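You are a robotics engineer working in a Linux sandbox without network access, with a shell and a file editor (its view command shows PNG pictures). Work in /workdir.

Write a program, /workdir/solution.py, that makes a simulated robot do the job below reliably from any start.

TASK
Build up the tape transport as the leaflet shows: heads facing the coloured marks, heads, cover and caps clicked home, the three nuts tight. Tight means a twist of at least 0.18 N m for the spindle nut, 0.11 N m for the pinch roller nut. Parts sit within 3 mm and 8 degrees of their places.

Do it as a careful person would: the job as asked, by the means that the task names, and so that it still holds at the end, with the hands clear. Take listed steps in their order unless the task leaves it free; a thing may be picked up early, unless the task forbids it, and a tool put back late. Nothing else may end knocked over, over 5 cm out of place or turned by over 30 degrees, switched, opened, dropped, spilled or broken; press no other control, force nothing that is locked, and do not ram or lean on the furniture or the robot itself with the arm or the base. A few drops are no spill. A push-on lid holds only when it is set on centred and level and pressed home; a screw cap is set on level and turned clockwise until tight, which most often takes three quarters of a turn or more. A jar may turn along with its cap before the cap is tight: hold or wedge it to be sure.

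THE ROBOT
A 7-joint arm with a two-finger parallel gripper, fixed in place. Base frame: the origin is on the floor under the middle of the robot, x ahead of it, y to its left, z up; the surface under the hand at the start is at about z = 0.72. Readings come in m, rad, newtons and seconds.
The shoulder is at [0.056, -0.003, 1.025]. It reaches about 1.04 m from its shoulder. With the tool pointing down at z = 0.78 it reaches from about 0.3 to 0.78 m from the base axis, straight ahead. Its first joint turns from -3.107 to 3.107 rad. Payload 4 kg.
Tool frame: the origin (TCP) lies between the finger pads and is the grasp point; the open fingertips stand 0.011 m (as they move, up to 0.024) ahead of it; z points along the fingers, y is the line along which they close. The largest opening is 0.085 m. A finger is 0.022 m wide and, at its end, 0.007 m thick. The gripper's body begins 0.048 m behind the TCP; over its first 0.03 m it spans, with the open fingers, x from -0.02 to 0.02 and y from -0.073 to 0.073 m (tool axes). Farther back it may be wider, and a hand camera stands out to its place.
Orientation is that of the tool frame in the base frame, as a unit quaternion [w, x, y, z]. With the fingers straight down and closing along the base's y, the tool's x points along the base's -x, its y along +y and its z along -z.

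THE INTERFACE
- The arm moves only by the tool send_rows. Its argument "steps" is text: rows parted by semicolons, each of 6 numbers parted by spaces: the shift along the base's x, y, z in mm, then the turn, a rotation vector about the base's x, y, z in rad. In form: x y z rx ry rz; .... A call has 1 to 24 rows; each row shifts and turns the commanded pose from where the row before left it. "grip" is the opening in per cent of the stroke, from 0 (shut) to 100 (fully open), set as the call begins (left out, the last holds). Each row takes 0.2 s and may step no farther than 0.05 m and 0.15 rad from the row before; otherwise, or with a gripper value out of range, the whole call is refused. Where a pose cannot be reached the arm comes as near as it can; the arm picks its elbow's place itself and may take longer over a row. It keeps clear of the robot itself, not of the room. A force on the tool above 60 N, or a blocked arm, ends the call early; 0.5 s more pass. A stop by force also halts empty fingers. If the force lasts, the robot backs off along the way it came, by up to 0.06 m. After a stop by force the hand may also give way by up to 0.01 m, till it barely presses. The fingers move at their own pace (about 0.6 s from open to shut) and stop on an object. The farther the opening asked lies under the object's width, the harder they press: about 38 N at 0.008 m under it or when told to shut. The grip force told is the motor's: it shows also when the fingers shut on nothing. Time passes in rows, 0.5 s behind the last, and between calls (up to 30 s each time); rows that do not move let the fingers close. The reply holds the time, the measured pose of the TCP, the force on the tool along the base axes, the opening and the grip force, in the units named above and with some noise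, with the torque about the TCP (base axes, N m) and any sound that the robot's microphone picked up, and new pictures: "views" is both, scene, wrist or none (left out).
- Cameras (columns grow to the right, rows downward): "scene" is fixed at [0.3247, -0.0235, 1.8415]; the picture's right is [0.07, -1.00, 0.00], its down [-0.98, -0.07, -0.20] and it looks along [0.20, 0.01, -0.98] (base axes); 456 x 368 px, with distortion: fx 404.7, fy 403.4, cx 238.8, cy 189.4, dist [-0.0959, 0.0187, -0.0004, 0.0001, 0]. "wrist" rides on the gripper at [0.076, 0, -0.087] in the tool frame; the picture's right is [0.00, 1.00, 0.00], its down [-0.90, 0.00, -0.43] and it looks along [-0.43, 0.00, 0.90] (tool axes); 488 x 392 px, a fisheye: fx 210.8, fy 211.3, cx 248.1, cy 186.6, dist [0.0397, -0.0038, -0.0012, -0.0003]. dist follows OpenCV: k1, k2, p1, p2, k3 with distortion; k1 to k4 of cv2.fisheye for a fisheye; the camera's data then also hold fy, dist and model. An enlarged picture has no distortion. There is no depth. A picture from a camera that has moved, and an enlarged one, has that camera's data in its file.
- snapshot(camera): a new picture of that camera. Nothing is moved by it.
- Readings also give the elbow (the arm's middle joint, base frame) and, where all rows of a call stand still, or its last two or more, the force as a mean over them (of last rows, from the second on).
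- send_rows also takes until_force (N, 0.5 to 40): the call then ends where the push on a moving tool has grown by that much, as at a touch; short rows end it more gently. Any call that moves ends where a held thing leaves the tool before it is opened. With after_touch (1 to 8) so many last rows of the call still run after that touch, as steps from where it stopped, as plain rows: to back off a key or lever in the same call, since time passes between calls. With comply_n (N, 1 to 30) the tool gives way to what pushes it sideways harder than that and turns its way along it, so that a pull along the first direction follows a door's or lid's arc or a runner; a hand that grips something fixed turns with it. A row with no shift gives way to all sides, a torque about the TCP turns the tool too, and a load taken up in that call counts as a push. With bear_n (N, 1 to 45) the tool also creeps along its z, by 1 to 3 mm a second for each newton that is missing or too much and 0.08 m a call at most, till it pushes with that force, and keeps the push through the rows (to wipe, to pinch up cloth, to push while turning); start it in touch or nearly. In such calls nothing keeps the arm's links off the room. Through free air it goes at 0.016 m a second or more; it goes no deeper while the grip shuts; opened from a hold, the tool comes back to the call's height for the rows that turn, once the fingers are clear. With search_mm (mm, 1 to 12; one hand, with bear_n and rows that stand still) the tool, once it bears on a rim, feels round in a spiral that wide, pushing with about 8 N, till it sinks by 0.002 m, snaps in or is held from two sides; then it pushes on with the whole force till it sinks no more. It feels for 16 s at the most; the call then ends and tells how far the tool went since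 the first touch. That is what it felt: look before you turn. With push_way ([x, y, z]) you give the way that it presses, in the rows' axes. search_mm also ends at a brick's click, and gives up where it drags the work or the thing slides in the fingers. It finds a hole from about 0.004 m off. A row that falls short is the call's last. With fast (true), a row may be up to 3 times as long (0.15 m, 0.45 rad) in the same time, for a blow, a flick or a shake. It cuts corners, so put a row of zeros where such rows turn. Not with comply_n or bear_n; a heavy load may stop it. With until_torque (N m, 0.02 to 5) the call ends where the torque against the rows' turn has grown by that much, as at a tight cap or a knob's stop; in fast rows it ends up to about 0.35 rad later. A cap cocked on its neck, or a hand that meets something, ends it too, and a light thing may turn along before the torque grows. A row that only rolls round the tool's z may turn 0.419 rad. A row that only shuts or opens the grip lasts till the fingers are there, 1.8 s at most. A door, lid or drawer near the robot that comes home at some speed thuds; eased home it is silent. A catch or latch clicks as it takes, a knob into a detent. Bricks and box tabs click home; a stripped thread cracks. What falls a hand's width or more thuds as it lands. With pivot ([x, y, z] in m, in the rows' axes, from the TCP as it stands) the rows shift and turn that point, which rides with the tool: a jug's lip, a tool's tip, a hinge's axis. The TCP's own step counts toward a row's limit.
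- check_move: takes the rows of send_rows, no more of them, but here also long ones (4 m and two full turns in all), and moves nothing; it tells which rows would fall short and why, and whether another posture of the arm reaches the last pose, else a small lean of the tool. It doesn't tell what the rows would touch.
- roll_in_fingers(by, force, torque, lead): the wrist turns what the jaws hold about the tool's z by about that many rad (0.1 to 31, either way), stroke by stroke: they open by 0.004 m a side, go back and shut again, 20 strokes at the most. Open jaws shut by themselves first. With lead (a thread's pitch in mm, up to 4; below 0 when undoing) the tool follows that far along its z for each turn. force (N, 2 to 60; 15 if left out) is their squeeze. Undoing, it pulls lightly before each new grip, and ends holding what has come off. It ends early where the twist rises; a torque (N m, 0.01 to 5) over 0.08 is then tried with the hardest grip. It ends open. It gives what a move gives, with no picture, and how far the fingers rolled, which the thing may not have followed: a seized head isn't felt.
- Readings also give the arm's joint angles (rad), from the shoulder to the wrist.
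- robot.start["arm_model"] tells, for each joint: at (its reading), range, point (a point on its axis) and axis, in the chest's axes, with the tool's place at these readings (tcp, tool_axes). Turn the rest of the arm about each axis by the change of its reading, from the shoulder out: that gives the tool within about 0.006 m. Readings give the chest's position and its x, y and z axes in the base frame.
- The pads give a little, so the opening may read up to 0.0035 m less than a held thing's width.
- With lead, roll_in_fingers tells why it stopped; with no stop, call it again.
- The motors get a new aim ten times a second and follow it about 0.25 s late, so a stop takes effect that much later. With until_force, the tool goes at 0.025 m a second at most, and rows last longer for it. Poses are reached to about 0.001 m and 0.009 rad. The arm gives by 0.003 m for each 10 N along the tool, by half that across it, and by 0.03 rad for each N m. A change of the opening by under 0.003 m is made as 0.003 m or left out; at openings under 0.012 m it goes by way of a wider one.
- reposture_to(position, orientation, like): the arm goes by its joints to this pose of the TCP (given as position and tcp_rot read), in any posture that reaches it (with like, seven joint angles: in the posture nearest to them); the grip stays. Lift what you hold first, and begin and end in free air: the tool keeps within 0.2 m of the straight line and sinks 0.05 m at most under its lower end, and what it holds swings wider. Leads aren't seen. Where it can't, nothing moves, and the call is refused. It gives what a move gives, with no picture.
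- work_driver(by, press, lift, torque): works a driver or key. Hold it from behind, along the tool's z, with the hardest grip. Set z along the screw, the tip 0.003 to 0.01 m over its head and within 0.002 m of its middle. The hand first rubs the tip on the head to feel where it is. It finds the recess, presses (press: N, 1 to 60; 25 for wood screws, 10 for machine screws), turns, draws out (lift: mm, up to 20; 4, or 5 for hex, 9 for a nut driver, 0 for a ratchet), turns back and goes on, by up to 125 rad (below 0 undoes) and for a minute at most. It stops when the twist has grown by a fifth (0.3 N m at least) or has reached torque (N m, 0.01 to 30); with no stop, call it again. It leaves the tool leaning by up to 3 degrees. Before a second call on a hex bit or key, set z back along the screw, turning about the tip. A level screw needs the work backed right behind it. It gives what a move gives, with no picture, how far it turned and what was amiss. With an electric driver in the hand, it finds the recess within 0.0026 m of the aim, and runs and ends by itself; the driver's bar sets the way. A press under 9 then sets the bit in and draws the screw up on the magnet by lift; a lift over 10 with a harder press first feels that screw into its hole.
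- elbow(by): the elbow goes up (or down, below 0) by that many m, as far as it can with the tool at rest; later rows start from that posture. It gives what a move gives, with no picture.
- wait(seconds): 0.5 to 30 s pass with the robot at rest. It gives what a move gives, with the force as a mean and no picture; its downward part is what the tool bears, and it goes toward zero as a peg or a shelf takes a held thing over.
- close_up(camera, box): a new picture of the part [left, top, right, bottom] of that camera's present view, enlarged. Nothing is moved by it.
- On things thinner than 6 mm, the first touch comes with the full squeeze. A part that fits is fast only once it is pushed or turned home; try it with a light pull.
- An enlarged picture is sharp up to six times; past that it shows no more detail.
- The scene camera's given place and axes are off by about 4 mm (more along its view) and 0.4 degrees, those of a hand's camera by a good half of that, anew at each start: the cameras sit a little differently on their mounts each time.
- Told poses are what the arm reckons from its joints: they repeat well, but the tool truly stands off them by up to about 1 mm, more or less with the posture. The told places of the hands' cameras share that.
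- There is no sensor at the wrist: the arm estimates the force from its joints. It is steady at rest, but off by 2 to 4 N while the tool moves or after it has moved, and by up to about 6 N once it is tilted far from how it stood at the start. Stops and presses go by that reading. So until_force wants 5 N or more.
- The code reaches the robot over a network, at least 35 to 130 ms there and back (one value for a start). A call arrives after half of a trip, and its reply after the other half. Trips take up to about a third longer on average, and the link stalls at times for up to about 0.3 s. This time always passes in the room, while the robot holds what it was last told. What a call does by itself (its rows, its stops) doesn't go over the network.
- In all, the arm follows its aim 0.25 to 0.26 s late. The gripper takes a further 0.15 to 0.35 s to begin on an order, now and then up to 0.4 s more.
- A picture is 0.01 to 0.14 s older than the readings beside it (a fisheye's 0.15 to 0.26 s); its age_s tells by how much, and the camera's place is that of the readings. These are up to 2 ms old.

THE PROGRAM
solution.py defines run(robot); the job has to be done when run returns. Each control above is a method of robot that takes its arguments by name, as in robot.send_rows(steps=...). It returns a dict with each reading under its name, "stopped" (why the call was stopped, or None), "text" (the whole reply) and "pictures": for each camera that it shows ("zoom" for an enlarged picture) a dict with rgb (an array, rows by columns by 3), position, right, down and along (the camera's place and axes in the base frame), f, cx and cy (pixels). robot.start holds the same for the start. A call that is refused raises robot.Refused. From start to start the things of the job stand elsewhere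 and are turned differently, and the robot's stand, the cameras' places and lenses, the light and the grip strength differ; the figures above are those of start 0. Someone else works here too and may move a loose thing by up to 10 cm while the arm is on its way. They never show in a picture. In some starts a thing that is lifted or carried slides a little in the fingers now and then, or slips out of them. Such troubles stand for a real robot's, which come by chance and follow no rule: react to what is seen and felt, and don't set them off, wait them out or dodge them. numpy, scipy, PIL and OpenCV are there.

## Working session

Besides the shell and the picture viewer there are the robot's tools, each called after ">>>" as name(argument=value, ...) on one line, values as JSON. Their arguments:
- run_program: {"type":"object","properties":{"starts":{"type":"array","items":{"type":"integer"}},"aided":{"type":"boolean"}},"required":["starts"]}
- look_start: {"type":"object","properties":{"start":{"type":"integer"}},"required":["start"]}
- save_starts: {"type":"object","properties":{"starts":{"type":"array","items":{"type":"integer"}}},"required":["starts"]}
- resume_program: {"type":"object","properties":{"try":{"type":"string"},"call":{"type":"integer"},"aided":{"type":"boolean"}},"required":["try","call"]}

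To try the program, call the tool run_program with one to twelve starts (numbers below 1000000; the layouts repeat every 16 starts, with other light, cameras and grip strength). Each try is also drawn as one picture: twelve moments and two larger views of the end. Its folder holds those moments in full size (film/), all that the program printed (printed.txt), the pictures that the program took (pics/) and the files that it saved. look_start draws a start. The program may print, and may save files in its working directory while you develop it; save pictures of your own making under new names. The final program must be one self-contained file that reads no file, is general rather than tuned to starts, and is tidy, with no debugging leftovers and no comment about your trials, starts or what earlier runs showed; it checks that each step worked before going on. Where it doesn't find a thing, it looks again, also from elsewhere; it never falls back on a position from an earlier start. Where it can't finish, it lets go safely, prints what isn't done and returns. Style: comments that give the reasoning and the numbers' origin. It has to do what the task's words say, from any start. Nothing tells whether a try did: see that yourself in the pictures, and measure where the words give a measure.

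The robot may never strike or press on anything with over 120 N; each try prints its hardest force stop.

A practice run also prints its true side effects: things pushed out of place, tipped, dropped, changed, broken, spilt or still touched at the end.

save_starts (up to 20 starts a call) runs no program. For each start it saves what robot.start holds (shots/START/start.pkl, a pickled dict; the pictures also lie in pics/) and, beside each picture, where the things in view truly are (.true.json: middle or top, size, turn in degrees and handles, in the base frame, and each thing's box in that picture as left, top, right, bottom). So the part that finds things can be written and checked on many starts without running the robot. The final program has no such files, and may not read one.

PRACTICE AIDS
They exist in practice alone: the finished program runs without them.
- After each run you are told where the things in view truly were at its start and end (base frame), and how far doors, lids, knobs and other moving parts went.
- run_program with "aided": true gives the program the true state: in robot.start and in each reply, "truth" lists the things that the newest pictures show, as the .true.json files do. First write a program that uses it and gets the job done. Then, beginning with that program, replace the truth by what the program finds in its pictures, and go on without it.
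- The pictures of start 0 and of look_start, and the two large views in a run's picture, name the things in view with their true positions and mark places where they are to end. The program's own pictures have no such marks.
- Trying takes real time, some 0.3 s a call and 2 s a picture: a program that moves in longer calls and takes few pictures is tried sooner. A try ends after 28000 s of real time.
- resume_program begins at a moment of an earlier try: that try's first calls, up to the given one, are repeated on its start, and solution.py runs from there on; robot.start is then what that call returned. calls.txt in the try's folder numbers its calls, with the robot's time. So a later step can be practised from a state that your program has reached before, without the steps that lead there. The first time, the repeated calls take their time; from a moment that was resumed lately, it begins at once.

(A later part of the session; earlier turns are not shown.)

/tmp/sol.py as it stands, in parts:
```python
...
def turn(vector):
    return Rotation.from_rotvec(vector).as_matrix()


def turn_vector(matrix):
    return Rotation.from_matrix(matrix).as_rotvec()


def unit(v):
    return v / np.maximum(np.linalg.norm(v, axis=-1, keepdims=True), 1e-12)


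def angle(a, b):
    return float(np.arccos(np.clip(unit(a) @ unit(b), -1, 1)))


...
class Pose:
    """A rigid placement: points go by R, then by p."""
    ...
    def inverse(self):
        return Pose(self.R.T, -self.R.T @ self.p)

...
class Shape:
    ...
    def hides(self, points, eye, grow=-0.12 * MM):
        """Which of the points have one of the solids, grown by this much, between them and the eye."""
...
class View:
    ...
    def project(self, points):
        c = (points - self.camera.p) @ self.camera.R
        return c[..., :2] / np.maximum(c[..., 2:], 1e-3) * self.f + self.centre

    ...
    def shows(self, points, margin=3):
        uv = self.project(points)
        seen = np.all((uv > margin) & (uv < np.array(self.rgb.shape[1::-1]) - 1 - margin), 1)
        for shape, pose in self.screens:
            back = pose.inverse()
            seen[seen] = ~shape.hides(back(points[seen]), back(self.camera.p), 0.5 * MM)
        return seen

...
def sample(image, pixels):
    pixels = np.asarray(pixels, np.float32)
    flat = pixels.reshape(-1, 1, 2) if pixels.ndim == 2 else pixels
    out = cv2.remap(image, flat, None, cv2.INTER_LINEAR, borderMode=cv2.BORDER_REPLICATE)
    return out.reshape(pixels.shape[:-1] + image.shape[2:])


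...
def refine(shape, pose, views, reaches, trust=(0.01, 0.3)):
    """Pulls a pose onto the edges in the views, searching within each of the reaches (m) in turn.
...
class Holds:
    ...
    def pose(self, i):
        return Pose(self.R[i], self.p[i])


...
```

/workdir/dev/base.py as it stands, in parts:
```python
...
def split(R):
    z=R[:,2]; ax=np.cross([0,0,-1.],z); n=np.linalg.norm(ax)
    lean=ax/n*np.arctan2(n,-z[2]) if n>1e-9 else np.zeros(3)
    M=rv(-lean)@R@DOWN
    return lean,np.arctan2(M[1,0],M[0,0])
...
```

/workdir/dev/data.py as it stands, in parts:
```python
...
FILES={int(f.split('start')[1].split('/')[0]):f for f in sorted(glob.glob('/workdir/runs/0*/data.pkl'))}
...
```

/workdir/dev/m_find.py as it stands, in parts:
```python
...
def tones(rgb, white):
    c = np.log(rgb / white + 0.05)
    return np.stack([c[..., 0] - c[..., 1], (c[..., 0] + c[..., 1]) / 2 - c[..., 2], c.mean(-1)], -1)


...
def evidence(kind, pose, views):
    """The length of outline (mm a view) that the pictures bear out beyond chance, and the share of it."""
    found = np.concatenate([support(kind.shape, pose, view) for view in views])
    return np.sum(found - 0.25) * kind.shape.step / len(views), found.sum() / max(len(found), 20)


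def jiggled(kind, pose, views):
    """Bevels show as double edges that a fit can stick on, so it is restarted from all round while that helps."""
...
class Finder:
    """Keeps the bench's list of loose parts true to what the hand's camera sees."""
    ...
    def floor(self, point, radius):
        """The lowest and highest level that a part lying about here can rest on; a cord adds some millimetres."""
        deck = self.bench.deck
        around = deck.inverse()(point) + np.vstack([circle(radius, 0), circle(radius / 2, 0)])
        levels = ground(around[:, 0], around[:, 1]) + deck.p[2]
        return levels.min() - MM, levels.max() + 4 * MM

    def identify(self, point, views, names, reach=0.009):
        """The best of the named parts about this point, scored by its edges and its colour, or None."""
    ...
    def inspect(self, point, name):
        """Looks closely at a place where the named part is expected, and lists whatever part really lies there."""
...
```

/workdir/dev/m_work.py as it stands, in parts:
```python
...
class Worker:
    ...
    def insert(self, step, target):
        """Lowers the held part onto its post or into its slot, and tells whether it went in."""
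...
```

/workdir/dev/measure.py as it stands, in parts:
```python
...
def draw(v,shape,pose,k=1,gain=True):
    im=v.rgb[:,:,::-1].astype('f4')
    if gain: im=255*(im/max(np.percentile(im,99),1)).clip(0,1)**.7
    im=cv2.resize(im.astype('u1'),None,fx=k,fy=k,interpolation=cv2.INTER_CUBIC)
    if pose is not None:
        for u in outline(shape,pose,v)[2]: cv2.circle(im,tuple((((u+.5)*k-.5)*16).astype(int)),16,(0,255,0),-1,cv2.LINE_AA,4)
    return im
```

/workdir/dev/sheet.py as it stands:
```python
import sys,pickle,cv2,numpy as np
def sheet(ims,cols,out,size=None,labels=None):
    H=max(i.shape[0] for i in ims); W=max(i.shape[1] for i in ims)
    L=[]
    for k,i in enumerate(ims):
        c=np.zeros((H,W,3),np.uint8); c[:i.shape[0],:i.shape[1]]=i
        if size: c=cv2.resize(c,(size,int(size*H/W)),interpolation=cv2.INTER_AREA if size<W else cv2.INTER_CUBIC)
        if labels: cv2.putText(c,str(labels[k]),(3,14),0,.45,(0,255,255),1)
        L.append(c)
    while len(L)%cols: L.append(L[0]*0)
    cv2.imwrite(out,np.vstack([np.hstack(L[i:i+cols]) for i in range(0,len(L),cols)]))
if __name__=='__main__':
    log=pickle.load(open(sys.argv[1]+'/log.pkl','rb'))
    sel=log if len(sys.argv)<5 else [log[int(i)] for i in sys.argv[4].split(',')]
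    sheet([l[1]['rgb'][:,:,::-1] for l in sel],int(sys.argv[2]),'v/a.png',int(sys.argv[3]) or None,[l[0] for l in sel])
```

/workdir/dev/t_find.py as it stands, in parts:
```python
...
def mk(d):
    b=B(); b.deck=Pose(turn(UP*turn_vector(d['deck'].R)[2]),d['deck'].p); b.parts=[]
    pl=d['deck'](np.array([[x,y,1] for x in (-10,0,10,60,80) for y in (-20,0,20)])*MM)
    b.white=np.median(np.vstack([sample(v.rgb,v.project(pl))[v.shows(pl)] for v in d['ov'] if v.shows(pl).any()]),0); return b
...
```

```bash
cd /workdir; sed -n 398,427p runs/022_start2/log.txt | sed -E 's/ j=\[[^]]*\]//' | cut -c1-300; ls runs/022_start2/*.png | tail -8
```

```text
304 [676s cpu0.0] close_up {'camera': 'wrist', 'box': [219, 167, 280, 228]}
# sighted roller cap 0.93 [-0.2, 0.2, 0.1] true-est [-0.6, 0.3, -0.9] yaw 62.0 tilt 0 z [0.732, 0.744]
305 [676s cpu0.1] send_rows {'n': 3, 'd': [-0.54, 0.08, 0.27, -0.0, -0.0, 0.0]} -> [0.5146, -0.2103, 0.7913] F[-0.3, 0.9, -0.7] w0.0304 g0.1 
306 [677s cpu0.0] send_rows {'n': 3, 'd': [-0.4, 0.04, 0.12, -0.0, -0.0, 0.0]} -> [0.5137, -0.2109, 0.7914] F[0.1, 0.7, -3.3] w0.0304 g0.0 
307 [677s cpu0.0] send_rows {'n': 3, 'd': [-0.08, 0.25, 0.08, 0.0, 0.0, -0.0]} -> [0.5136, -0.2105, 0.7914] F[0.7, 0.5, -1.1] w0.0304 g0.1 
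308 [678s cpu0.0] send_rows {'until_force': 9, 'n': 6, 'd': [-0.05, 0.11, -29.92, 0.0, 0.0, -0.0]} -> [0.513, -0.2105, 0.7611] F[0.4, 1.2, 0.3] w0.0304 g0.1 
309 [679s cpu0.0] send_rows {'n': 3, 'd': [0.16, 0.11, 0.19, 0.0, 0.0, -0.0]} -> [0.5139, -0.2096, 0.7612] F[-0.3, 0.1, 0.4] w0.0304 g0.1 
310 [679s cpu0.0] send_rows {'grip': 0.0, 'n': 1, 'd': [0.0, 0.0, 0.0, 0.0, 0.0, 0.0]} -> [0.5139, -0.2096, 0.7611] F[-0.3, 0.4, 0.2] w0.0179 g35.2 
311 [679s cpu0.0] send_rows {'n': 4, 'd': [0.18, 0.24, 29.75, 0.0, 0.0, 0.0]} -> [0.5134, -0.2102, 0.7912] F[0.2, 3.1, -0.9] w0.0179 g34.4 
312 [680s cpu0.1] send_rows {'n': 20, 'd': [10.12, 423.7, 49.4, -0.0, 0.0, 0.95]} -> [0.5237, 0.214, 0.8408] F[1.3, 1.1, -1.2] w0.0179 g35.1 
313 [683s cpu0.0] close_up {'camera': 'wrist', 'box': [207, 178, 290, 259]}
# held 0.88 tool [-1.8, -0.2, 1.3] [ 0.01 -0.01  0.  ] world [-1.6, -0.8, -1.3] true-est [-0.0, 0.7, 0.2] yaw 116.0 tilt 0 z [0.812, 0.824]
314 [684s cpu0.3] close_up {'camera': 'wrist', 'box': [156, 105, 341, 288]}
# local [0.2, 0.4, -0.0]
315 [685s cpu0.1] send_rows {'n': 3, 'd': [1.61, 1.14, 0.17, 0.0, -0.01, 0.0]} -> [0.5253, 0.2157, 0.8409] F[0.2, 0.0, -3.2] w0.0179 g34.6 
316 [685s cpu0.0] send_rows {'until_force': 8, 'n': 6, 'd': [0.03, -0.22, -22.01, 0.0, -0.0, 0.0]} -> [0.5253, 0.216, 0.8301] F[0.2, 0.0, 1.2] w0.0179 g34.9 stopped in row 5: the force on the tool changed by as much as was asked; the commanded pose now lies on the row's line, as far along as the too
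317 [687s cpu0.0] send_rows {'bear_n': 15, 'push_way': [0, 0, -1], 'n': 8, 'd': [0.0, 0.0, 0.0, 0.0, 0.0, 0.0]} -> [0.5279, 0.2169, 0.8257] F[-0.5, 1.5, 12.5] w0.0175 g34.9 
# bear 15 [-0.1, 0.9, 8.3] -> [2.5, 1.8, 3.9] [-1.  0. 11.] 
318 [691s cpu0.0] send_rows {'bear_n': 23, 'push_way': [0, 0, -1], 'n': 8, 'd': [0.0, 0.0, 0.0, 0.0, 0.0, 0.0]} -> [0.5271, 0.2166, 0.8232] F[-4.4, -0.9, 23.0] w0.0175 g34.5 
# bear 23 [2.5, 1.8, 3.9] -> [1.7, 1.5, 1.4] [-3. -1. 22.] 
319 [695s cpu0.0] send_rows {'bear_n': 6, 'push_way': [0, 0, -1], 'n': 5, 'd': [0.0, 0.0, 0.0, 0.0, 0.0, 0.0]} -> [0.5271, 0.2166, 0.8234] F[0.6, 2.0, 5.9] w0.0175 g34.9 
# bear 6 [1.7, 1.5, 1.4] -> [1.7, 1.5, 1.6] [-0.  1.  9.] 
# insert True [1.7, 1.5, 1.6]
320 [698s cpu0.0] send_rows {'grip': 30.0, 'n': 1, 'd': [0.0, 0.0, 0.0, 0.0, 0.0, 0.0]} -> [0.5255, 0.2153, 0.822] F[-0.9, 2.7, 0.3] w0.0256 g0.0 
321 [700s cpu0.0] send_rows {'n': 5, 'd': [-0.38, 0.02, 30.0, 0.0, 0.0, 0.0]} -> [0.5255, 0.2155, 0.8521] F[-0.3, -0.1, -1.8] w0.0256 g0.1 
322 [700s cpu0.0] close_up {'camera': 'wrist', 'box': [218, 169, 279, 229]}
# sighted roller cap 0.41 [1.1, 0.6, -0.7] true-est [2.3, 2.2, 4.6] yaw 112.0 tilt 37 z [0.791, 0.814]
323 [701s cpu0.1] send_rows {'grip': 0.0, 'n': 3, 'd': [-1.57, -1.59, -8.4, 0.0, 0.01, -0.18]} -> [0.5238, 0.2141, 0.843] F[-1.0, 0.4, 0.4] w0.0 g28.4 
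324 [702s cpu0.0] send_rows {'until_force': 8, 'n': 5, 'd': [-0.04, -0.11, -17.78, -0.0, 0.0, -0.0]} -> [0.5239, 0.214, 0.8353] F[-1.7, 1.0, 1.7] w0.0 g25.1 stopped in row 5: the force on the tool changed by as much as was asked; the commanded pose now lies on the row's line, as far along as the too
325 [703s cpu0.0] send_rows {'bear_n': 36, 'push_way': [0, 0, -1], 'n': 10, 'd': [0.0, 0.0, 0.0, 0.0, 0.0, 0.0]} -> [0.5244, 0.2143, 0.8344] F[-9.4, -3.1, 36.1] w0.0 g25.0 
runs/022_start2/0296_sight.png
runs/022_start2/0304_sight.png
runs/022_start2/0313_held.png
runs/022_start2/0322_sight.png
runs/022_start2/0379_sight.png
runs/022_start2/0387_held.png
runs/022_start2/0396_sight.png
runs/022_start2/film.png
```

```bash
cd /workdir/dev; cat > t_held.py <<'EOF'
import glob,pickle,sys
from m_work import *
def load(pat):
    out=[]
    for fn in sorted(glob.glob(f'/workdir/runs/{pat}/held_*.pkl'),key=lambda f:(f.split('/')[3],int(f.split('_')[-1][:-4]))):
        name,v,h0,h1,T=pickle.load(open(fn,'rb'))
        K=LOOKS[name][0]; m=v.tool(h0(K.middle))
        if not T: continue
        t=min(T,key=lambda t:np.linalg.norm(np.array(t['centre'])-m))
        out.append((fn.split('/')[3]+':'+fn.split('_')[-1][:-4],name,v,h0,h1,t))
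    return out
if __name__=='__main__':
    rows=collections.defaultdict(list)
    for tag,name,v,h0,h1,t in load('02[12]_*'):
        K=LOOKS[name][0]; cam=(v.tool.inverse()*v.camera).p; m0=h0(K.middle); s=unit(m0-cam); B=np.c_[np.cross(Y,s),Y,s]
        tr=v.tool.inverse()(np.array(t['centre']))
        rows[name].append(np.r_[(h1(K.middle)-m0)@B,(tr-m0)@B]*1000)
    np.set_printoptions(precision=1,suppress=True,linewidth=200)
    print('fit-prior (perp,y,sight) | true-prior')
    for n,r in rows.items():
        r=np.array(r); med=np.median(r,0); print(f'{n:17s}',len(r),'med',med,'mad',1.48*np.median(abs(r-med),0))
    print(t)
EOF
python t_held.py; cd ..; grep -h "^# =====" runs/022_*/log.txt | sed -E 's/.*===== ([a-z ]+) \[.*true-est \[([^]]*)\].*/\1,\2/' | python -c "
import sys,collections,numpy as np
d=collections.defaultdict(list)
for l in sys.stdin:
    p=l.strip().split(',')
    if len(p)==4: d[p[0]].append([float(x) for x in p[1:]])
for n,r in d.items(): r=np.array(r); print(n,len(r),np.median(r,0).round(1),r.std(0).round(1))"
```

```text
fit-prior (perp,y,sight) | true-prior
erase head        14 med [-0.3 -0.1  2.2 -0.2 -0.1  0.1] mad [0.9 0.3 2.  0.7 0.6 1. ]
record head       12 med [-0.1 -0.2  3.3  0.5  0.2  0.6] mad [0.7 0.2 1.8 0.9 0.8 0.6]
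play head         12 med [-0.3 -0.   2.3  0.1 -0.2 -0.2] mad [0.6 0.3 1.4 1.  0.7 0.9]
head cover        7 med [ 1.5 -0.1  0.7  0.4 -0.5  0.9] mad [1.2 0.3 0.4 1.2 0.3 0.5]
pinch roller      7 med [-0.1 -0.1  1.5  0.  -0.7 -0.2] mad [0.6 0.2 0.3 1.5 0.4 0.7]
guide roller      12 med [-0.2 -0.2  0.2 -0.1 -0.7  0.5] mad [0.7 0.2 0.5 1.  0.5 1.2]
pinch roller nut  6 med [-0.3 -0.1  0.8 -0.2 -0.4  0.4] mad [0.7 0.2 0.4 1.7 0.7 0.8]
roller cap        12 med [-0.3 -0.2  0.8  0.5 -0.6  0.7] mad [0.7 0.3 0.6 0.8 0.8 1.4]
reel table        11 med [ 0.3 -0.1  0.7  0.6 -0.5 -0.4] mad [0.5 0.3 0.2 0.9 0.7 1.5]
spindle nut       10 med [ 0.3 -0.2  0.1  0.2 -1.  -0.2] mad [0.7 0.4 1.1 0.7 0.7 1.8]
{'name': 'spindle nut', 'centre': [0.626, -0.043, 0.822], 'size': [0.028, 0.028, 0.013], 'yaw': 102.0, 'tilt': 1, 'foot_top_z': [0.815, 0.829]}
erase head 8 [-0.6  0.2  0.2] [0.6 0.7 0.5]
record head 9 [-0.7  0.3 -0.2] [0.8 0.5 0.7]
play head 9 [0.1 0.7 0.1] [0.6 0.6 0.9]
head cover 5 [-0.7  0.8 -1. ] [0.5 0.6 0.5]
pinch roller 4 [-0.5  0.6 -0. ] [0.6 0.5 0.5]
guide roller 8 [-0.5  0.8 -0.6] [0.7 0.6 0.3]
pinch roller nut 4 [-0.1  0.6  1. ] [0.6 0.7 0.5]
roller cap 9 [-0.3  0.6 -0.4] [0.7 0.4 0.5]
reel table 7 [-0.7  0.4  0.1] [0.4 0.5 0.6]
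spindle nut 6 [-0.4  0.2 -0.2] [0.5 0.7 0.9]
```

```bash
cd /workdir/dev; cat > t_held2.py <<'EOF'
from t_held import *
np.set_printoptions(precision=1,suppress=True,linewidth=200)
for tag,name,v,h0,h1,t in load('02[12]_*'):
    K=LOOKS[name][0]; cam=(v.tool.inverse()*v.camera).p; m0=h0(K.middle); s=unit(m0-cam); B=np.c_[np.cross(Y,s),Y,s]
    tr=v.tool.inverse()(np.array(t['centre'])); d=(h1(K.middle)-m0)@B*1000; e=(tr-m0)*1000; rot=np.degrees(turn_vector(h1.R@h0.R.T))
    if abs(d[0])>1.3 or abs(d[2])>3.5 or np.linalg.norm(e)>2.6 or np.linalg.norm(rot)>4:
        tilt=np.degrees(angle((v.tool*h0).z,UP)); tilt1=np.degrees(angle((v.tool*h1).z,UP))
        print(tag[2:].replace('_start','s'),name[:9],'fit ps',d[[0,2]],'true ps',(e@B)[[0,2]],'xz',e[[0,2]],'rot',rot,f'tilt {tilt:.0f} {tilt1:.0f} T{t["tilt"]}','g',(-v.tool.R[2]).round(1))
EOF
python t_held2.py
```

```text
1s0:102 erase hea fit ps [2.9 6.4] true ps [4.  7.9] xz [-1.1  8.8] rot [ -0.9 -13.7   1.4] tilt 0 14 T15 g [ 0.5 -0.   0.9]
1s0:127 record he fit ps [0.2 0.9] true ps [0.7 0.7] xz [0.2 1. ] rot [0.4 6.5 0.1] tilt 90 90 T90 g [-0.  0.  1.]
1s0:218 play head fit ps [-1.1  3.8] true ps [-0.7  0.5] xz [-0.8  0. ] rot [-1.1 -1.3 -0.6] tilt 0 1 T0 g [ 0.5 -0.   0.9]
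1s1:85 erase hea fit ps [ 1.5 -0.2] true ps [2.4 2. ] xz [0.8 3. ] rot [-1.2  1.2 -1.8] tilt 90 91 T89 g [0. 0. 1.]
1s1:177 record he fit ps [-0.1  4.3] true ps [0.8 0.3] xz [0.5 0.7] rot [-1.7 -1.4 -0.9] tilt 90 92 T89 g [-0.8 -0.   0.6]
1s1:269 head cove fit ps [1.5 2. ] true ps [0.1 1.1] xz [-0.5  1. ] rot [ 0.4  0.1 -0.3] tilt 0 0 T0 g [ 0. -0.  1.]
2s2:60 erase hea fit ps [-1.1  4.7] true ps [-1.   1.6] xz [-1.8  0.6] rot [-0.3  3.4 -0.6] tilt 90 87 T90 g [ 0. -0.  1.]
2s2:83 erase hea fit ps [-1.2  3.5] true ps [-0.4 -0.2] xz [-0.2 -0.4] rot [-1.9 -0.9 -1. ] tilt 1 2 T1 g [ 0.5 -0.   0.9]
2s2:113 record he fit ps [-1.   4.8] true ps [-0.5  1.8] xz [-1.5  1.1] rot [-1.1  1.9  0.1] tilt 90 88 T90 g [-0.1  0.   1. ]
2s2:137 record he fit ps [-1.4  1.3] true ps [-1.4 -0.3] xz [-0.9 -1.1] rot [ 0.4 -1.5  1.3] tilt 0 1 T0 g [ 0.6 -0.   0.8]
2s3:128 record he fit ps [-0.2  5. ] true ps [-0.6  1.2] xz [-1.2  0.6] rot [-0.5 -2.  -1.1] tilt 90 91 T90 g [-0.8  0.   0.6]
2s3:172 record he fit ps [-0.7  3.6] true ps [0.8 1. ] xz [0.1 1.3] rot [1.1 0.9 0.1] tilt 0 1 T0 g [ 0.5 -0.   0.9]
2s3:245 head cove fit ps [2.3 5.1] true ps [2.7 5.2] xz [-0.7  5.8] rot [-0.9  1.5 -0.1] tilt 1 1 T2 g [-0.1  0.   1. ]
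2s3:334 pinch rol fit ps [-1.1  1.3] true ps [-2.   0.7] xz [-2.1 -0.5] rot [ 0.4 -5.2 -0. ] tilt 0 5 T5 g [0.1 0.  1. ]
2s3:416 reel tabl fit ps [-1.3  2.2] true ps [-1.4  1.9] xz [-2.2  0.7] rot [-0.4 -0.9 -0. ] tilt 0 1 T0 g [0. 0. 1.]
2s3:483 spindle n fit ps [-1.1  1.4] true ps [-1.6  2.4] xz [-2.7  1. ] rot [-0.2  1.   0. ] tilt 0 1 T0 g [0.1 0.  1. ]
2s5:152 play head fit ps [1.9 1.3] true ps [ 1.4 -1. ] xz [ 1.7 -0.1] rot [ 1.7 -2.2  0.3] tilt 90 87 T89 g [ 0.1 -0.   1. ]
2s5:237 head cove fit ps [ 2.4 -1.5] true ps [364.3  10.1] xz [293.8 215.7] rot [  2.7 -11.9   0.7] tilt 15 16 T0 g [-0.3 -0.3  0.9]
2s5:318 head cove fit ps [2.2 0.4] true ps [ 2.9 -1.1] xz [3.  0.7] rot [ 1.3 -7.1 -2.9] tilt 0 7 T10 g [-0.3 -0.   0.9]
2s5:383 guide rol fit ps [-1.  -2.3] true ps [-0.3 -4.3] xz [ 2.2 -3.7] rot [ 0.3  0.2 -0. ] tilt 0 0 T0 g [0. 0. 1.]
2s7:85 erase hea fit ps [0.2 3.6] true ps [0.6 1.4] xz [-0.3  1.5] rot [-1.5 -0.8 -1.3] tilt 0 1 T0 g [0.5 0.  0.9]
2s7:131 record he fit ps [0.5 3.8] true ps [1.1 0.8] xz [0.4 1.3] rot [-1.1 -1.2 -0.4] tilt 0 1 T0 g [0.5 0.  0.9]
2s7:178 play head fit ps [0.7 4.4] true ps [0.8 1.4] xz [-0.2  1.6] rot [-0.  -0.9  0.7] tilt 0 1 T0 g [ 0.5 -0.   0.9]
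2s7:452 spindle n fit ps [-1.3 -1.4] true ps [-1.3 -2.3] xz [ 0.3 -2.6] rot [-0.3 -0.8 -0. ] tilt 0 1 T1 g [ 0. -0.  1.]
```

```bash
cd /workdir/dev; cat > t_ins.py <<'EOF'
import re,sys,glob,collections
R=collections.defaultdict(list)
for fn in sorted(f for p in sys.argv[1:] for f in glob.glob(f'/workdir/runs/{p}/log.txt')):
    name=None; cur=''
    for l in open(fn):
        if l.startswith('# ====='): name=l[8:].split(' [')[0]
        if l.startswith('# held'): cur=''
        if l.startswith('# bear'):
            f=l.split()[2]; a,b=re.findall(r'\[([^\]]*)\]',l)[:2]; a=eval(a); b=eval(b)
            if f=='6': continue
            if not cur: cur=f't{a[2]:.0f}'
            cur+=f" {f}{'S' if 'first touch' in l else ''}>{b[2]:.0f}"+('!' if 'snap' in l or 'click' in l else '')
        if not l.startswith('#') and 'until_force' in l and 'snap' in l: cur+='!'
        if l.startswith('# insert'):
            x=eval(re.findall(r'\[.*\]',l)[0]); R[name.split()[-1] if 'head' in name else name].append(f"{cur}{'' if 'True' in l else ' FAIL'}({x[0]:.1f},{x[1]:.1f}{'' if cur else ',%.0f'%x[2]})"); cur=''
        if l.startswith('# PRESS'): R[name.split()[-1] if 'head' in name else name][-1]+='P'+l.split()[2][0]
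for n,r in R.items(): print(n,':','; '.join(r))
EOF
python t_ins.py '02[12]_*'; cat > t_held3.py <<'EOF'
from t_held import *
rows=collections.defaultdict(list)
for tag,name,v,h0,h1,t in load('02[12]_*'):
    K=LOOKS[name][0]; cam=(v.tool.inverse()*v.camera).p; m0=h0(K.middle); s=unit(m0-cam); B=np.c_[np.cross(Y,s),Y,s]
    tr=v.tool.inverse()(np.array(t['centre'])); d=(h1(K.middle)-m0)@B*1000; e=(tr-m0)@B*1000
    if abs(d[0])<2: rows['head' if K is HEAD else 'cover' if K is COVER else 'round'].append(np.r_[d[[0,2]],e[[0,2]]])
for n,r in rows.items():
    r=np.array(r); A=np.c_[r[:,:2],np.ones(len(r))]
    for k in (2,3):
        c=np.linalg.lstsq(A,r[:,k],rcond=None)[0]; print(n,len(r),'ps'[k-2],c.round(2),'rms',(r[:,k]-A@c).std().round(2),'prior rms',np.sqrt((r[:,k]**2).mean()).round(2))
EOF
python t_held3.py
```

```text
head : t7 15>4 23>-1!(-0.1,-0.5); t6 15>6 20S>3 23>-2!(-0.9,1.6); t5 15>5 20S>-2!(-0.5,3.9); t3 15>-1!(0.4,0.6); t4 15>-1!(0.4,1.1); t6 15>6 20S>-1!(-0.0,2.7); t6 15>6 20S>-1!(-1.1,3.7); t7 15>6 20S>-1!(-1.3,2.5); t7 15>6 20S>-1!(-1.4,3.0); t7 15>7 20S>-0!(-1.1,1.1); t6 15>6 20S>-1!(-1.1,2.9); t6 15>3 23>-0!(-0.5,1.8); t5 15>-1!(0.6,1.0); t6 15>6 20S>-1!(-0.6,3.4); t6 15>6 20S>-1!(0.6,2.3); t6 15>5 20S>-2!(-0.1,2.4); t5 15>5 20S>-2!(0.3,3.6); t6 15>5 20S>-2!(-0.2,3.8)
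cover : t1 15>0 23>-1!(-0.3,0.2); t-0 15>-0 23>-1(0.5,-0.0)PT; t1 15>0 23>-1!(-0.8,-0.8); t12 15>0 23>-0!(-0.2,-0.6); t12 15>11 20S>-1!(-0.0,0.1); t14 15>14 20S>-1!(-0.4,0.8)
pinch roller : (-0.7,-0.5,-1); t13 10S>-1(-1.2,-0.2); t23 10S>-1(-2.3,-0.3); t22 10S>-1(-1.4,-1.1); (-0.1,0.4,-1); (-0.3,0.1,-1)
guide roller : (-0.4,0.4,-0); (-0.2,0.3,0); (0.2,0.0,-0); (-0.0,-0.2,-0); t23 10S>-0(-1.1,-0.5); (-0.6,0.4,-0); t23 10S>-0(-1.2,-0.1); t23 10S>-0(-1.4,-0.9); (0.3,0.7,-0); (0.4,0.6,-1); (-0.2,0.2,-0); (0.3,0.5,-0)
pinch roller nut : (-0.2,0.5,6); (0.1,0.1,5); (-0.7,0.3,6); (-0.2,-0.4,5); (0.1,0.8,6); (-0.4,0.8,6)
roller cap : t7 15>-0!(-0.8,0.5); t7 15>-1!(-0.5,1.0); t1 15>0!(0.0,-0.2); t1 15>-0!(-0.1,0.6); t8 15>4 23>1(1.7,1.5)PF; t18 15>17 20S>11!(-2.2,-2.5); t7 15>-0!(-1.1,-0.5); t8 15>0!(-1.5,-0.1); t1 15>-0!(0.0,0.6); t1 15>0!(0.5,0.9); t2 15>0!(0.3,0.5); t1 15>-0!(-0.5,1.0)
reel table : (-0.3,0.3,-1); (0.6,0.3,-1); (0.4,0.3,-1); (-0.1,0.1,-2); t24 10S>-2(-2.1,0.3); t14 10S>-1(-1.7,-0.3); (-0.2,0.4,-1); (0.1,0.6,-0); (0.2,0.3,-1); (-0.1,0.2,-1)
spindle nut : t10 10S>7(-0.7,0.3); (-0.3,0.4,8); (0.8,-0.1,8); (0.3,0.2,7); (-0.6,-0.2,7); t10 10S>8(-1.2,-0.5); (0.4,0.9,7); (0.7,0.9,7); (0.2,0.4,7); (0.1,0.9,7)
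head 37 p [0.95 0.06 0.14] rms 0.54 prior rms 0.89
head 37 s [-0.02  0.3  -0.51] rms 0.75 prior rms 0.89
cover 4 p [ 0.42 -0.26  0.04] rms 0.05 prior rms 0.3
cover 4 s [0.14 0.19 0.52] rms 0.09 prior rms 0.81
round 58 p [ 1.18 -0.09  0.32] rms 0.52 prior rms 0.92
round 58 s [-0.33  1.07 -0.65] rms 0.85 prior rms 1.27
```

View /workdir/runs/022_start2/film.png

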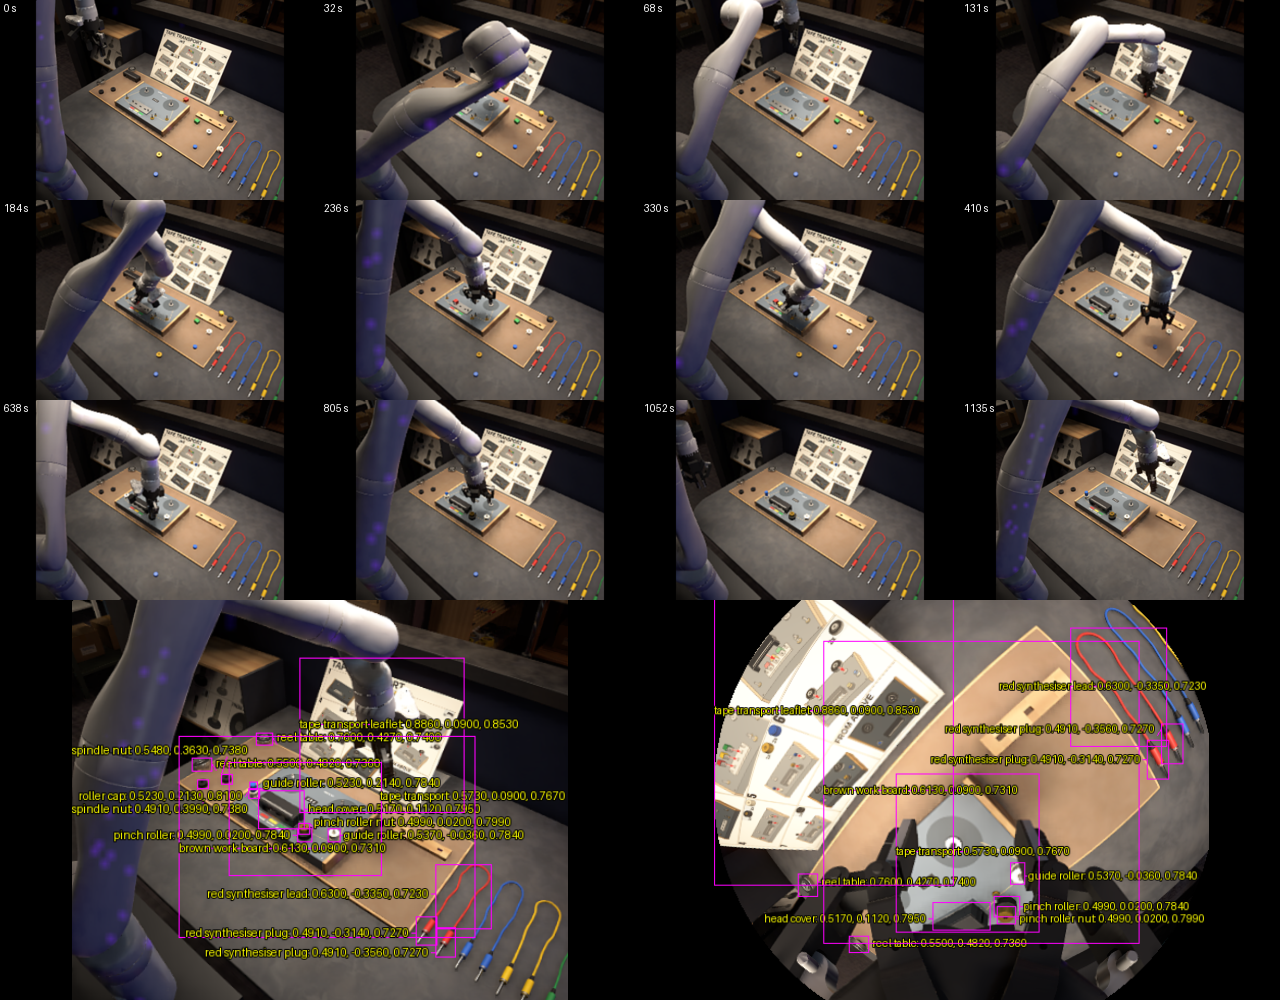

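```bash
cd /workdir; sed -n 427,487p runs/022_start2/log.txt | sed -E 's/ j=\[[^]]*\]//' | grep -v close_up | cut -c1-170 | head -24; ls runs/022_start2/pics | sed -n '85,100p' | tr '\n' ' '
```

```text
325 [703s cpu0.0] send_rows {'bear_n': 36, 'push_way': [0, 0, -1], 'n': 10, 'd': [0.0, 0.0, 0.0, 0.0, 0.0, 0.0]} -> [0.5244, 0.2143, 0.8344] F[-9.4, -3.1, 36.1] w0.0 g25.
# bear 36 [-1.5, -1.1, 13.5] -> [-1.0, -0.8, 12.6] [-8. -2. 30.] 
326 [707s cpu0.0] send_rows {'bear_n': 6, 'push_way': [0, 0, -1], 'n': 5, 'd': [0.0, 0.0, 0.0, 0.0, 0.0, 0.0]} -> [0.5238, 0.2141, 0.835] F[-1.4, 0.3, 5.1] w0.0 g24.7 
# bear 6 [-1.0, -0.8, 12.6] -> [-1.6, -1.0, 13.2] [-3. -0. 11.] 
327 [710s cpu0.0] send_rows {'n': 2, 'd': [-0.11, -0.31, 13.63, -0.0, 0.0, -0.0]} -> [0.5231, 0.2137, 0.8457] F[-0.2, 0.8, -0.3] w0.0 g27.7 
# PRESS False
# PRINT the roller cap doesn't click home; trying again
# SETBACK None | 
328 [711s cpu0.0] send_rows {'n': 3, 'd': [-0.06, -0.01, 30.0, 0.0, 0.0, 0.0]} -> [0.5229, 0.2136, 0.8763] F[2.1, 1.4, -3.0] w0.0 g28.4 
# RECOVERED None
329 [712s cpu0.0] send_rows {'grip': 70.59, 'n': 6, 'd': [-101.42, 5.84, 16.13, -0.0, 0.0, 0.14]} -> [0.4219, 0.2193, 0.892] F[0.9, -0.1, -1.4] w0.0605 g0.1 
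331 [713s cpu0.0] send_rows {'grip': 70.59, 'n': 13, 'd': [21.38, -103.2, -8.71, 0.02, -0.28, 0.78]} -> [0.443, 0.1163, 0.8837] F[0.6, 2.1, 0.7] w0.0605 g0.1 
333 [714s cpu0.0] send_rows {'grip': 70.59, 'n': 6, 'd': [55.28, -5.64, -5.48, 0.11, 0.03, -0.5]} -> [0.4983, 0.1109, 0.8773] F[-1.0, -0.4, -1.9] w0.0605 g0.0 
335 [718s cpu2.7] send_rows {'grip': 14.12, 'n': 7, 'd': [-94.07, -12.16, 83.12, 0.01, 0.01, -0.0]} -> [0.404, 0.0978, 0.9603] F[0.8, 0.0, -1.2] w0.0116 g0.2 
337 [720s cpu0.0] send_rows {'grip': 14.12, 'n': 7, 'd': [119.85, 71.2, -0.2, 0.01, 0.0, 0.0]} -> [0.5243, 0.1687, 0.9607] F[0.0, 1.4, -1.2] w0.0116 g0.0 
339 [721s cpu0.0] send_rows {'grip': 14.12, 'n': 7, 'd': [-106.86, 63.24, 0.34, -0.01, -0.01, 0.26]} -> [0.4172, 0.2324, 0.961] F[0.9, 1.8, -1.2] w0.0116 g0.0 
341 [723s cpu0.9] send_rows {'grip': 70.59, 'n': 8, 'd': [-26.92, -124.56, -84.88, -0.08, 0.26, -0.52]} -> [0.3902, 0.1075, 0.8753] F[-2.1, 1.6, -1.4] w0.0605 g0.0 
343 [725s cpu0.1] send_rows {'grip': 70.59, 'n': 16, 'd': [42.16, -94.33, 0.26, -0.0, 0.01, 1.57]} -> [0.4326, 0.0138, 0.8763] F[0.9, 1.9, -0.9] w0.0605 g0.1 
345 [726s cpu0.1] send_rows {'grip': 70.59, 'n': 19, 'd': [-31.23, 25.37, -0.09, 0.0, -0.0, -2.09]} -> [0.4013, 0.0396, 0.8767] F[-0.6, 0.6, -2.0] w0.0605 g0.0 
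347 [734s cpu6.1] send_rows {'grip': 70.59, 'n': 7, 'd': [130.04, 12.56, -0.23, -0.0, 0.0, 0.26]} -> [0.5319, 0.0519, 0.8761] F[-0.6, -0.8, 1.4] w0.0605 g0.0 
349 [737s cpu0.0] send_rows {'grip': 70.59, 'n': 13, 'd': [-12.01, -101.1, -7.18, -0.08, -0.27, 0.78]} -> [0.5194, -0.0494, 0.8689] F[0.9, 1.2, -0.4] w0.0605 g0.0 
351 [739s cpu0.0] send_rows {'grip': 70.59, 'n': 7, 'd': [47.1, -26.96, -6.03, 0.12, 0.0, -0.51]} -> [0.5668, -0.0762, 0.8628] F[-0.2, -0.4, 0.4] w0.0605 g0.1 
353 [744s cpu3.8] send_rows {'grip': 70.59, 'n': 5, 'd': [-17.67, 67.18, -1.04, 0.02, 0.01, 0.0]} -> [0.5493, -0.0091, 0.8624] F[-0.8, -0.3, -1.1] w0.0605 g0.1 
355 [745s cpu0.0] send_rows {'grip': 70.59, 'n': 7, 'd': [-52.63, 18.54, 5.11, -0.11, -0.01, 0.51]} -> [0.4971, 0.0092, 0.8671] F[-0.8, 0.2, -2.0] w0.0605 g0.1 
143_zoom.json 143_zoom.png 145_zoom.json 145_zoom.png 148_zoom.json 148_zoom.png 152_zoom.json 152_zoom.png 163_zoom.json 163_zoom.png 164_zoom.json 164_zoom.png 174_zoom.json 174_zoom.png 176_zoom.json 176_zoom.png 
```

```bash
cd /workdir/dev; cat data.py; sed -n 1,40p t_insp.py; grep -h "sighted .* head" ../runs/02[12]_*/log.txt | grep "z \[0.77[2-4]" | grep -o "yaw.*tilt [0-9]*" | sort | uniq -c | sort -rn | head -20 | tr '\n' ';'
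```

```text
import pickle,glob
from m_bench import *
FILES={int(f.split('start')[1].split('/')[0]):f for f in sorted(glob.glob('/workdir/runs/0*/data.pkl'))}
def load(s): return pickle.load(open(FILES[s],'rb'))
from t_find import *
from measure import draw
from sheet import sheet
out=[]
for s in list(FILES)[int(sys.argv[1])::2]:
    d=load(s); b=mk(d); f=Finder(b); msg=[]; t0=time.time(); sc=[]
    for tr,cv in d['close']:
        b.parts=[]; b.close_views=lambda p,r:cv
        p=f.inspect(np.array(tr['centre'])+np.random.randn(3)*.003,tr['name'])
        if p is None: msg.append('NONE '+tr['name']); continue
        sc.append(p.score); e=np.linalg.norm(p.middle-tr['centre'])*1000; tl=np.degrees(angle(p.pose.z,UP)); te=min(abs(tl-tr['tilt']),abs(180-tl-tr['tilt']))
        if p.name!=tr['name'] or e>3.3 or te>1.6 or p.score<.52: msg.append(f"{tr['name']}>{p.name if p.name!=tr['name'] else ''} e{e:.0f} tilt {tl:.0f}/{tr['tilt']} s{p.score:.2f}")
        if len(b.cords) or 'cover' in p.name and tr['tilt']>2:
            im=draw(cv[1],p.kind.shape,p.pose)
            for u in cv[1].project(b.cords): cv2.circle(im,tuple(u.astype(int)),1,(255,255,0),-1)
            out.append(im)
    print(s,round(time.time()-t0),msg)
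sheet(out[:16],8,f'/workdir/v/i{sys.argv[1]}.png',190)
      5 yaw -91.0 tilt 1;      5 yaw -131.0 tilt 90;      3 yaw -92.0 tilt 2;      3 yaw -92.0 tilt 1;      3 yaw -133.0 tilt 90;      2 yaw -90.0 tilt 1;      2 yaw -137.0 tilt 90;      2 yaw -136.0 tilt 90;      2 yaw -130.0 tilt 90;      2 yaw -114.0 tilt 90;      1 yaw -93.0 tilt 2;      1 yaw -92.0 tilt 90;      1 yaw -91.0 tilt 2;      1 yaw -91.0 tilt 0;      1 yaw -90.0 tilt 2;      1 yaw -89.0 tilt 1;      1 yaw -39.0 tilt 90;      1 yaw -122.0 tilt 90;      1 yaw -117.0 tilt 90;      1 yaw -116.0 tilt 90;
```

```bash
cd /workdir/dev; sed -n 1,14p t_find.py; cat > t_flip.py <<'EOF'
from t_find import *
from measure import draw
from sheet import sheet
out=[]
FACE=np.array([(-8.6-3.6*np.cos(a),-8.8*np.sin(a),z) for a in np.radians([-50,-25,0,25,50]) for z in (3,8,14,19)]+[(-10.2,y,z) for y in (-3,0,3) for z in (0.3,21.7)])*MM
def rich(pts,pose,views,white):
    S=[]
    for v in views:
        p=pose(pts[~HEAD.shape.hides(pts,pose.inverse()(v.camera.p))]); p=p[v.shows(p)]
        if len(p): S.append(np.linalg.norm(tones(sample(v.rgb,v.project(p)),white)[:,:2],axis=1))
    return np.median(np.concatenate(S)) if S else -1
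for s in list(FILES)[int(sys.argv[1])::2]:
    d=load(s); b=mk(d); f=Finder(b); msg=[]
    for tr,cv in d['close']:
        if 'head' not in tr['name'] or 'cover' in tr['name']: continue
        b.parts=[]; b.close_views=lambda p,r:cv
        p=f.inspect(np.array(tr['centre']),tr['name'])
        e0=evidence(HEAD,p.pose,cv)[0]; best=(-9,None)
        for dx in (-1,0,1,3):
            fl=p.pose*Pose(turn(UP*np.pi),(dx*MM,0,0)); fl=jiggled(HEAD,refine(HEAD.shape,fl,cv,FINE,(.003,.1)),cv) if dx==0 else refine(HEAD.shape,fl,cv,FINE,(.003,.1))
            best=max(best,(evidence(HEAD,fl,cv)[0],fl),key=lambda x:x[0])
        msg.append(f"{p.name[:3]} {best[0]/e0:.2f} r{rich(FACE,p.pose,cv,b.white):.2f}/{rich(FACE,best[1],cv,b.white):.2f}")
        out.append(draw(cv[1],HEAD.shape,p.pose))
    print(s,msg)
sheet(out[:12],6,f'/workdir/v/i{sys.argv[1]}.png',200)
EOF
sed -i 's/^from t_find import \*/from t_find import *\nfrom m_work import FINE/' t_flip.py; export OMP_NUM_THREADS=1; python t_flip.py 0 > /tmp/a0 & python t_flip.py 1 > /tmp/a1; wait; cat /tmp/a0 /tmp/a1
```

```text
import sys,time
from data import *
from m_find import *
class B: pass
def mk(d):
    b=B(); b.deck=Pose(turn(UP*turn_vector(d['deck'].R)[2]),d['deck'].p); b.parts=[]
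    pl=d['deck'](np.array([[x,y,1] for x in (-10,0,10,60,80) for y in (-20,0,20)])*MM)
    b.white=np.median(np.vstack([sample(v.rgb,v.project(pl))[v.shows(pl)] for v in d['ov'] if v.shows(pl).any()]),0); return b
if __name__=='__main__':
  for s in list(FILES)[int(sys.argv[1])::2]:
    d=load(s); t0=time.time(); b=mk(d); f=Finder(b)
    doubt=[]; f.survey(d['ov']); msg=[]; used=set(); sc=[]
    for tr,_ in d['close']:
        e=[np.linalg.norm(p.middle-tr['centre']) for p in b.parts]; i=int(np.argmin(e))
1 ['rec 0.44 r0.26/1.19', 'pla 0.74 r0.54/0.44', 'era 0.67 r0.53/0.45']
10 ['rec 0.75 r0.44/0.41', 'pla 0.63 r0.43/0.43', 'era 0.54 r0.45/0.41']
14 ['rec 0.84 r0.48/0.48', 'era 0.75 r0.50/0.47', 'pla 0.61 r0.56/0.41']
8 ['rec 0.69 r0.41/0.46', 'era 0.67 r0.47/0.42', 'pla 0.90 r0.39/0.41']
19 ['rec 0.79 r0.63/0.59', 'pla 0.62 r0.52/0.42', 'era 0.60 r0.51/0.58']
22 ['rec 0.61 r0.44/1.06', 'era 0.69 r0.49/0.10', 'pla 0.52 r0.43/0.40']
28 ['rec 0.56 r0.12/0.46', 'pla 0.87 r0.15/0.15', 'era 0.57 r0.51/0.45']
31 ['rec 0.72 r0.46/1.30', 'era 0.59 r0.53/0.46', 'pla 0.57 r0.49/0.38']Traceback (most recent call last):
  File "/workdir/dev/t_flip.py", line 19, in <module>
    e0=evidence(HEAD,p.pose,cv)[0]; best=(-9,None)
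                     ^^^^^^
AttributeError: 'NoneType' object has no attribute 'pose'
```

```bash
cd /workdir/dev; sed -i 's/^FACE=.*/FACE=np.array([(-8.6-3.5*np.cos(a),-8.7*np.sin(a),z) for a in np.radians([-80,-65,0,65,80]) for z in (3,8,14,19)]+[(-9.6,y,z) for y in (-3,0,3) for z in (0.3,21.7)])*MM/; s/        e0=evidence/        if p is None: msg.append("NONE "+str(tr)); continue\n        e0=evidence/' t_flip.py;  export OMP_NUM_THREADS=1; python t_flip.py 0 > /tmp/a0 & python t_flip.py 1 > /tmp/a1; wait; cat /tmp/a0 /tmp/a1
```

```text
1 ['rec 0.44 r0.30/1.67', 'pla 0.74 r0.53/0.49', 'era 0.67 r0.52/0.45']
10 ['rec 0.75 r0.41/0.41', 'pla 0.63 r0.42/0.44', 'era 0.54 r0.44/0.73']
14 ['rec 0.84 r0.43/0.50', 'era 0.75 r0.50/0.45', 'pla 0.61 r0.54/0.42']
8 ['rec 0.69 r0.44/0.46', 'era 0.67 r0.45/0.42', 'pla 0.90 r0.39/0.40']
19 ['rec 0.79 r0.62/0.58', 'pla 0.62 r0.53/0.47', 'era 0.60 r0.37/0.88']
22 ['rec 0.61 r0.47/0.94', 'era 0.69 r0.47/0.11', 'pla 0.52 r0.46/0.41']
28 ['rec 0.56 r0.22/0.53', 'pla 0.87 r0.20/0.23', 'era 0.57 r0.40/0.45']
31 ['rec 0.72 r0.47/1.20', 'era 0.59 r0.53/0.86', 'pla 0.57 r0.46/0.44']
0 ['rec 0.81 r0.07/0.31', "NONE {'name': 'erase head', 'centre': [0.67, -0.162, 0.741], 'size': [0.018, 0.023, 0.029], 'yaw': -79.0, 'tilt': 90, 'foot_top_z': [0.732, 0.75]}", 'pla 0.78 r0.26/0.42']
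11 ['rec 0.69 r0.45/0.47', 'era 0.56 r0.46/0.53', 'pla 0.51 r0.46/0.48']
7 ['rec 0.68 r0.35/0.42', 'era 0.48 r0.19/0.45', 'pla 0.60 r0.44/0.46']
18 ['rec 0.68 r0.48/0.43', 'pla 0.69 r0.43/0.43', 'era 0.58 r0.33/0.67']
20 ['rec 0.52 r0.36/0.46', 'era 0.76 r0.44/0.83', 'pla 0.49 r0.45/0.42']
25 ['rec 0.77 r0.47/0.50', 'era 0.54 r0.19/0.47', 'pla 0.68 r0.46/0.48']
29 ['rec 0.55 r0.49/1.15', 'pla 0.67 r0.47/0.48', 'era 0.49 r0.46/0.85']
```

View /workdir/v/i0.png

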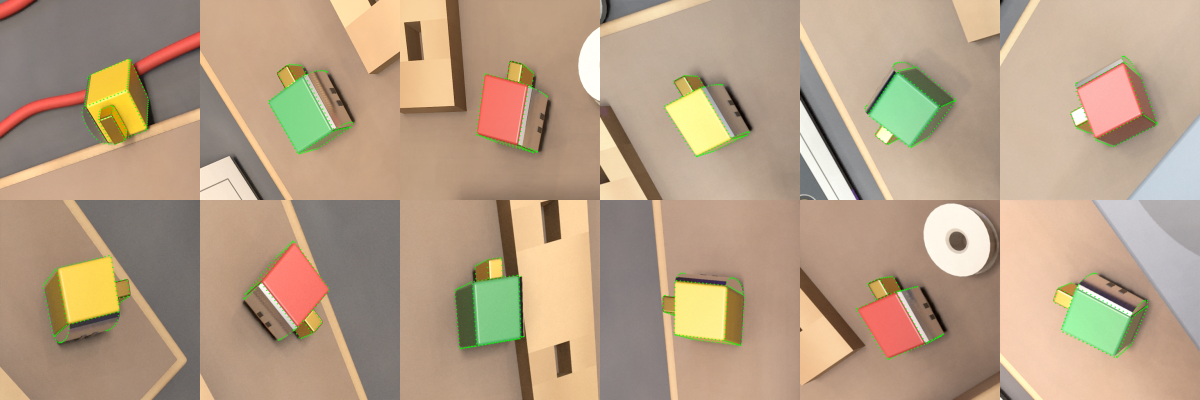

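```bash
cd /workdir/dev; cat > /tmp/t.py <<'EOF'
import sys; sys.path.insert(0,'/workdir/dev')
from t_find import *
from measure import draw
from sheet import sheet
d=load(0); b=mk(d); f=Finder(b); print(FILES[0],b.deck.p)
for tr,cv in d['close']:
    if tr['name']=='erase head':
        pt=np.array(tr['centre']); print(b.deck.inverse()(pt),f.floor(pt,.03))
        p=f.identify(pt,cv,['erase head'],.014); print(p and (p.score,p.middle))
        sheet([draw(v,p.kind.shape,p.pose) if p else v.rgb[...,::-1] for v in cv],3,'/workdir/v/a.png',300)
EOF
python /tmp/t.py
```

```text
/workdir/runs/009_start0/data.pkl [0.62319153 0.03959124 0.7724645 ]
[ 0.0472946  -0.20147774 -0.0314645 ] (np.float64(0.7314645030151699), np.float64(0.7364645030151699))
None
```

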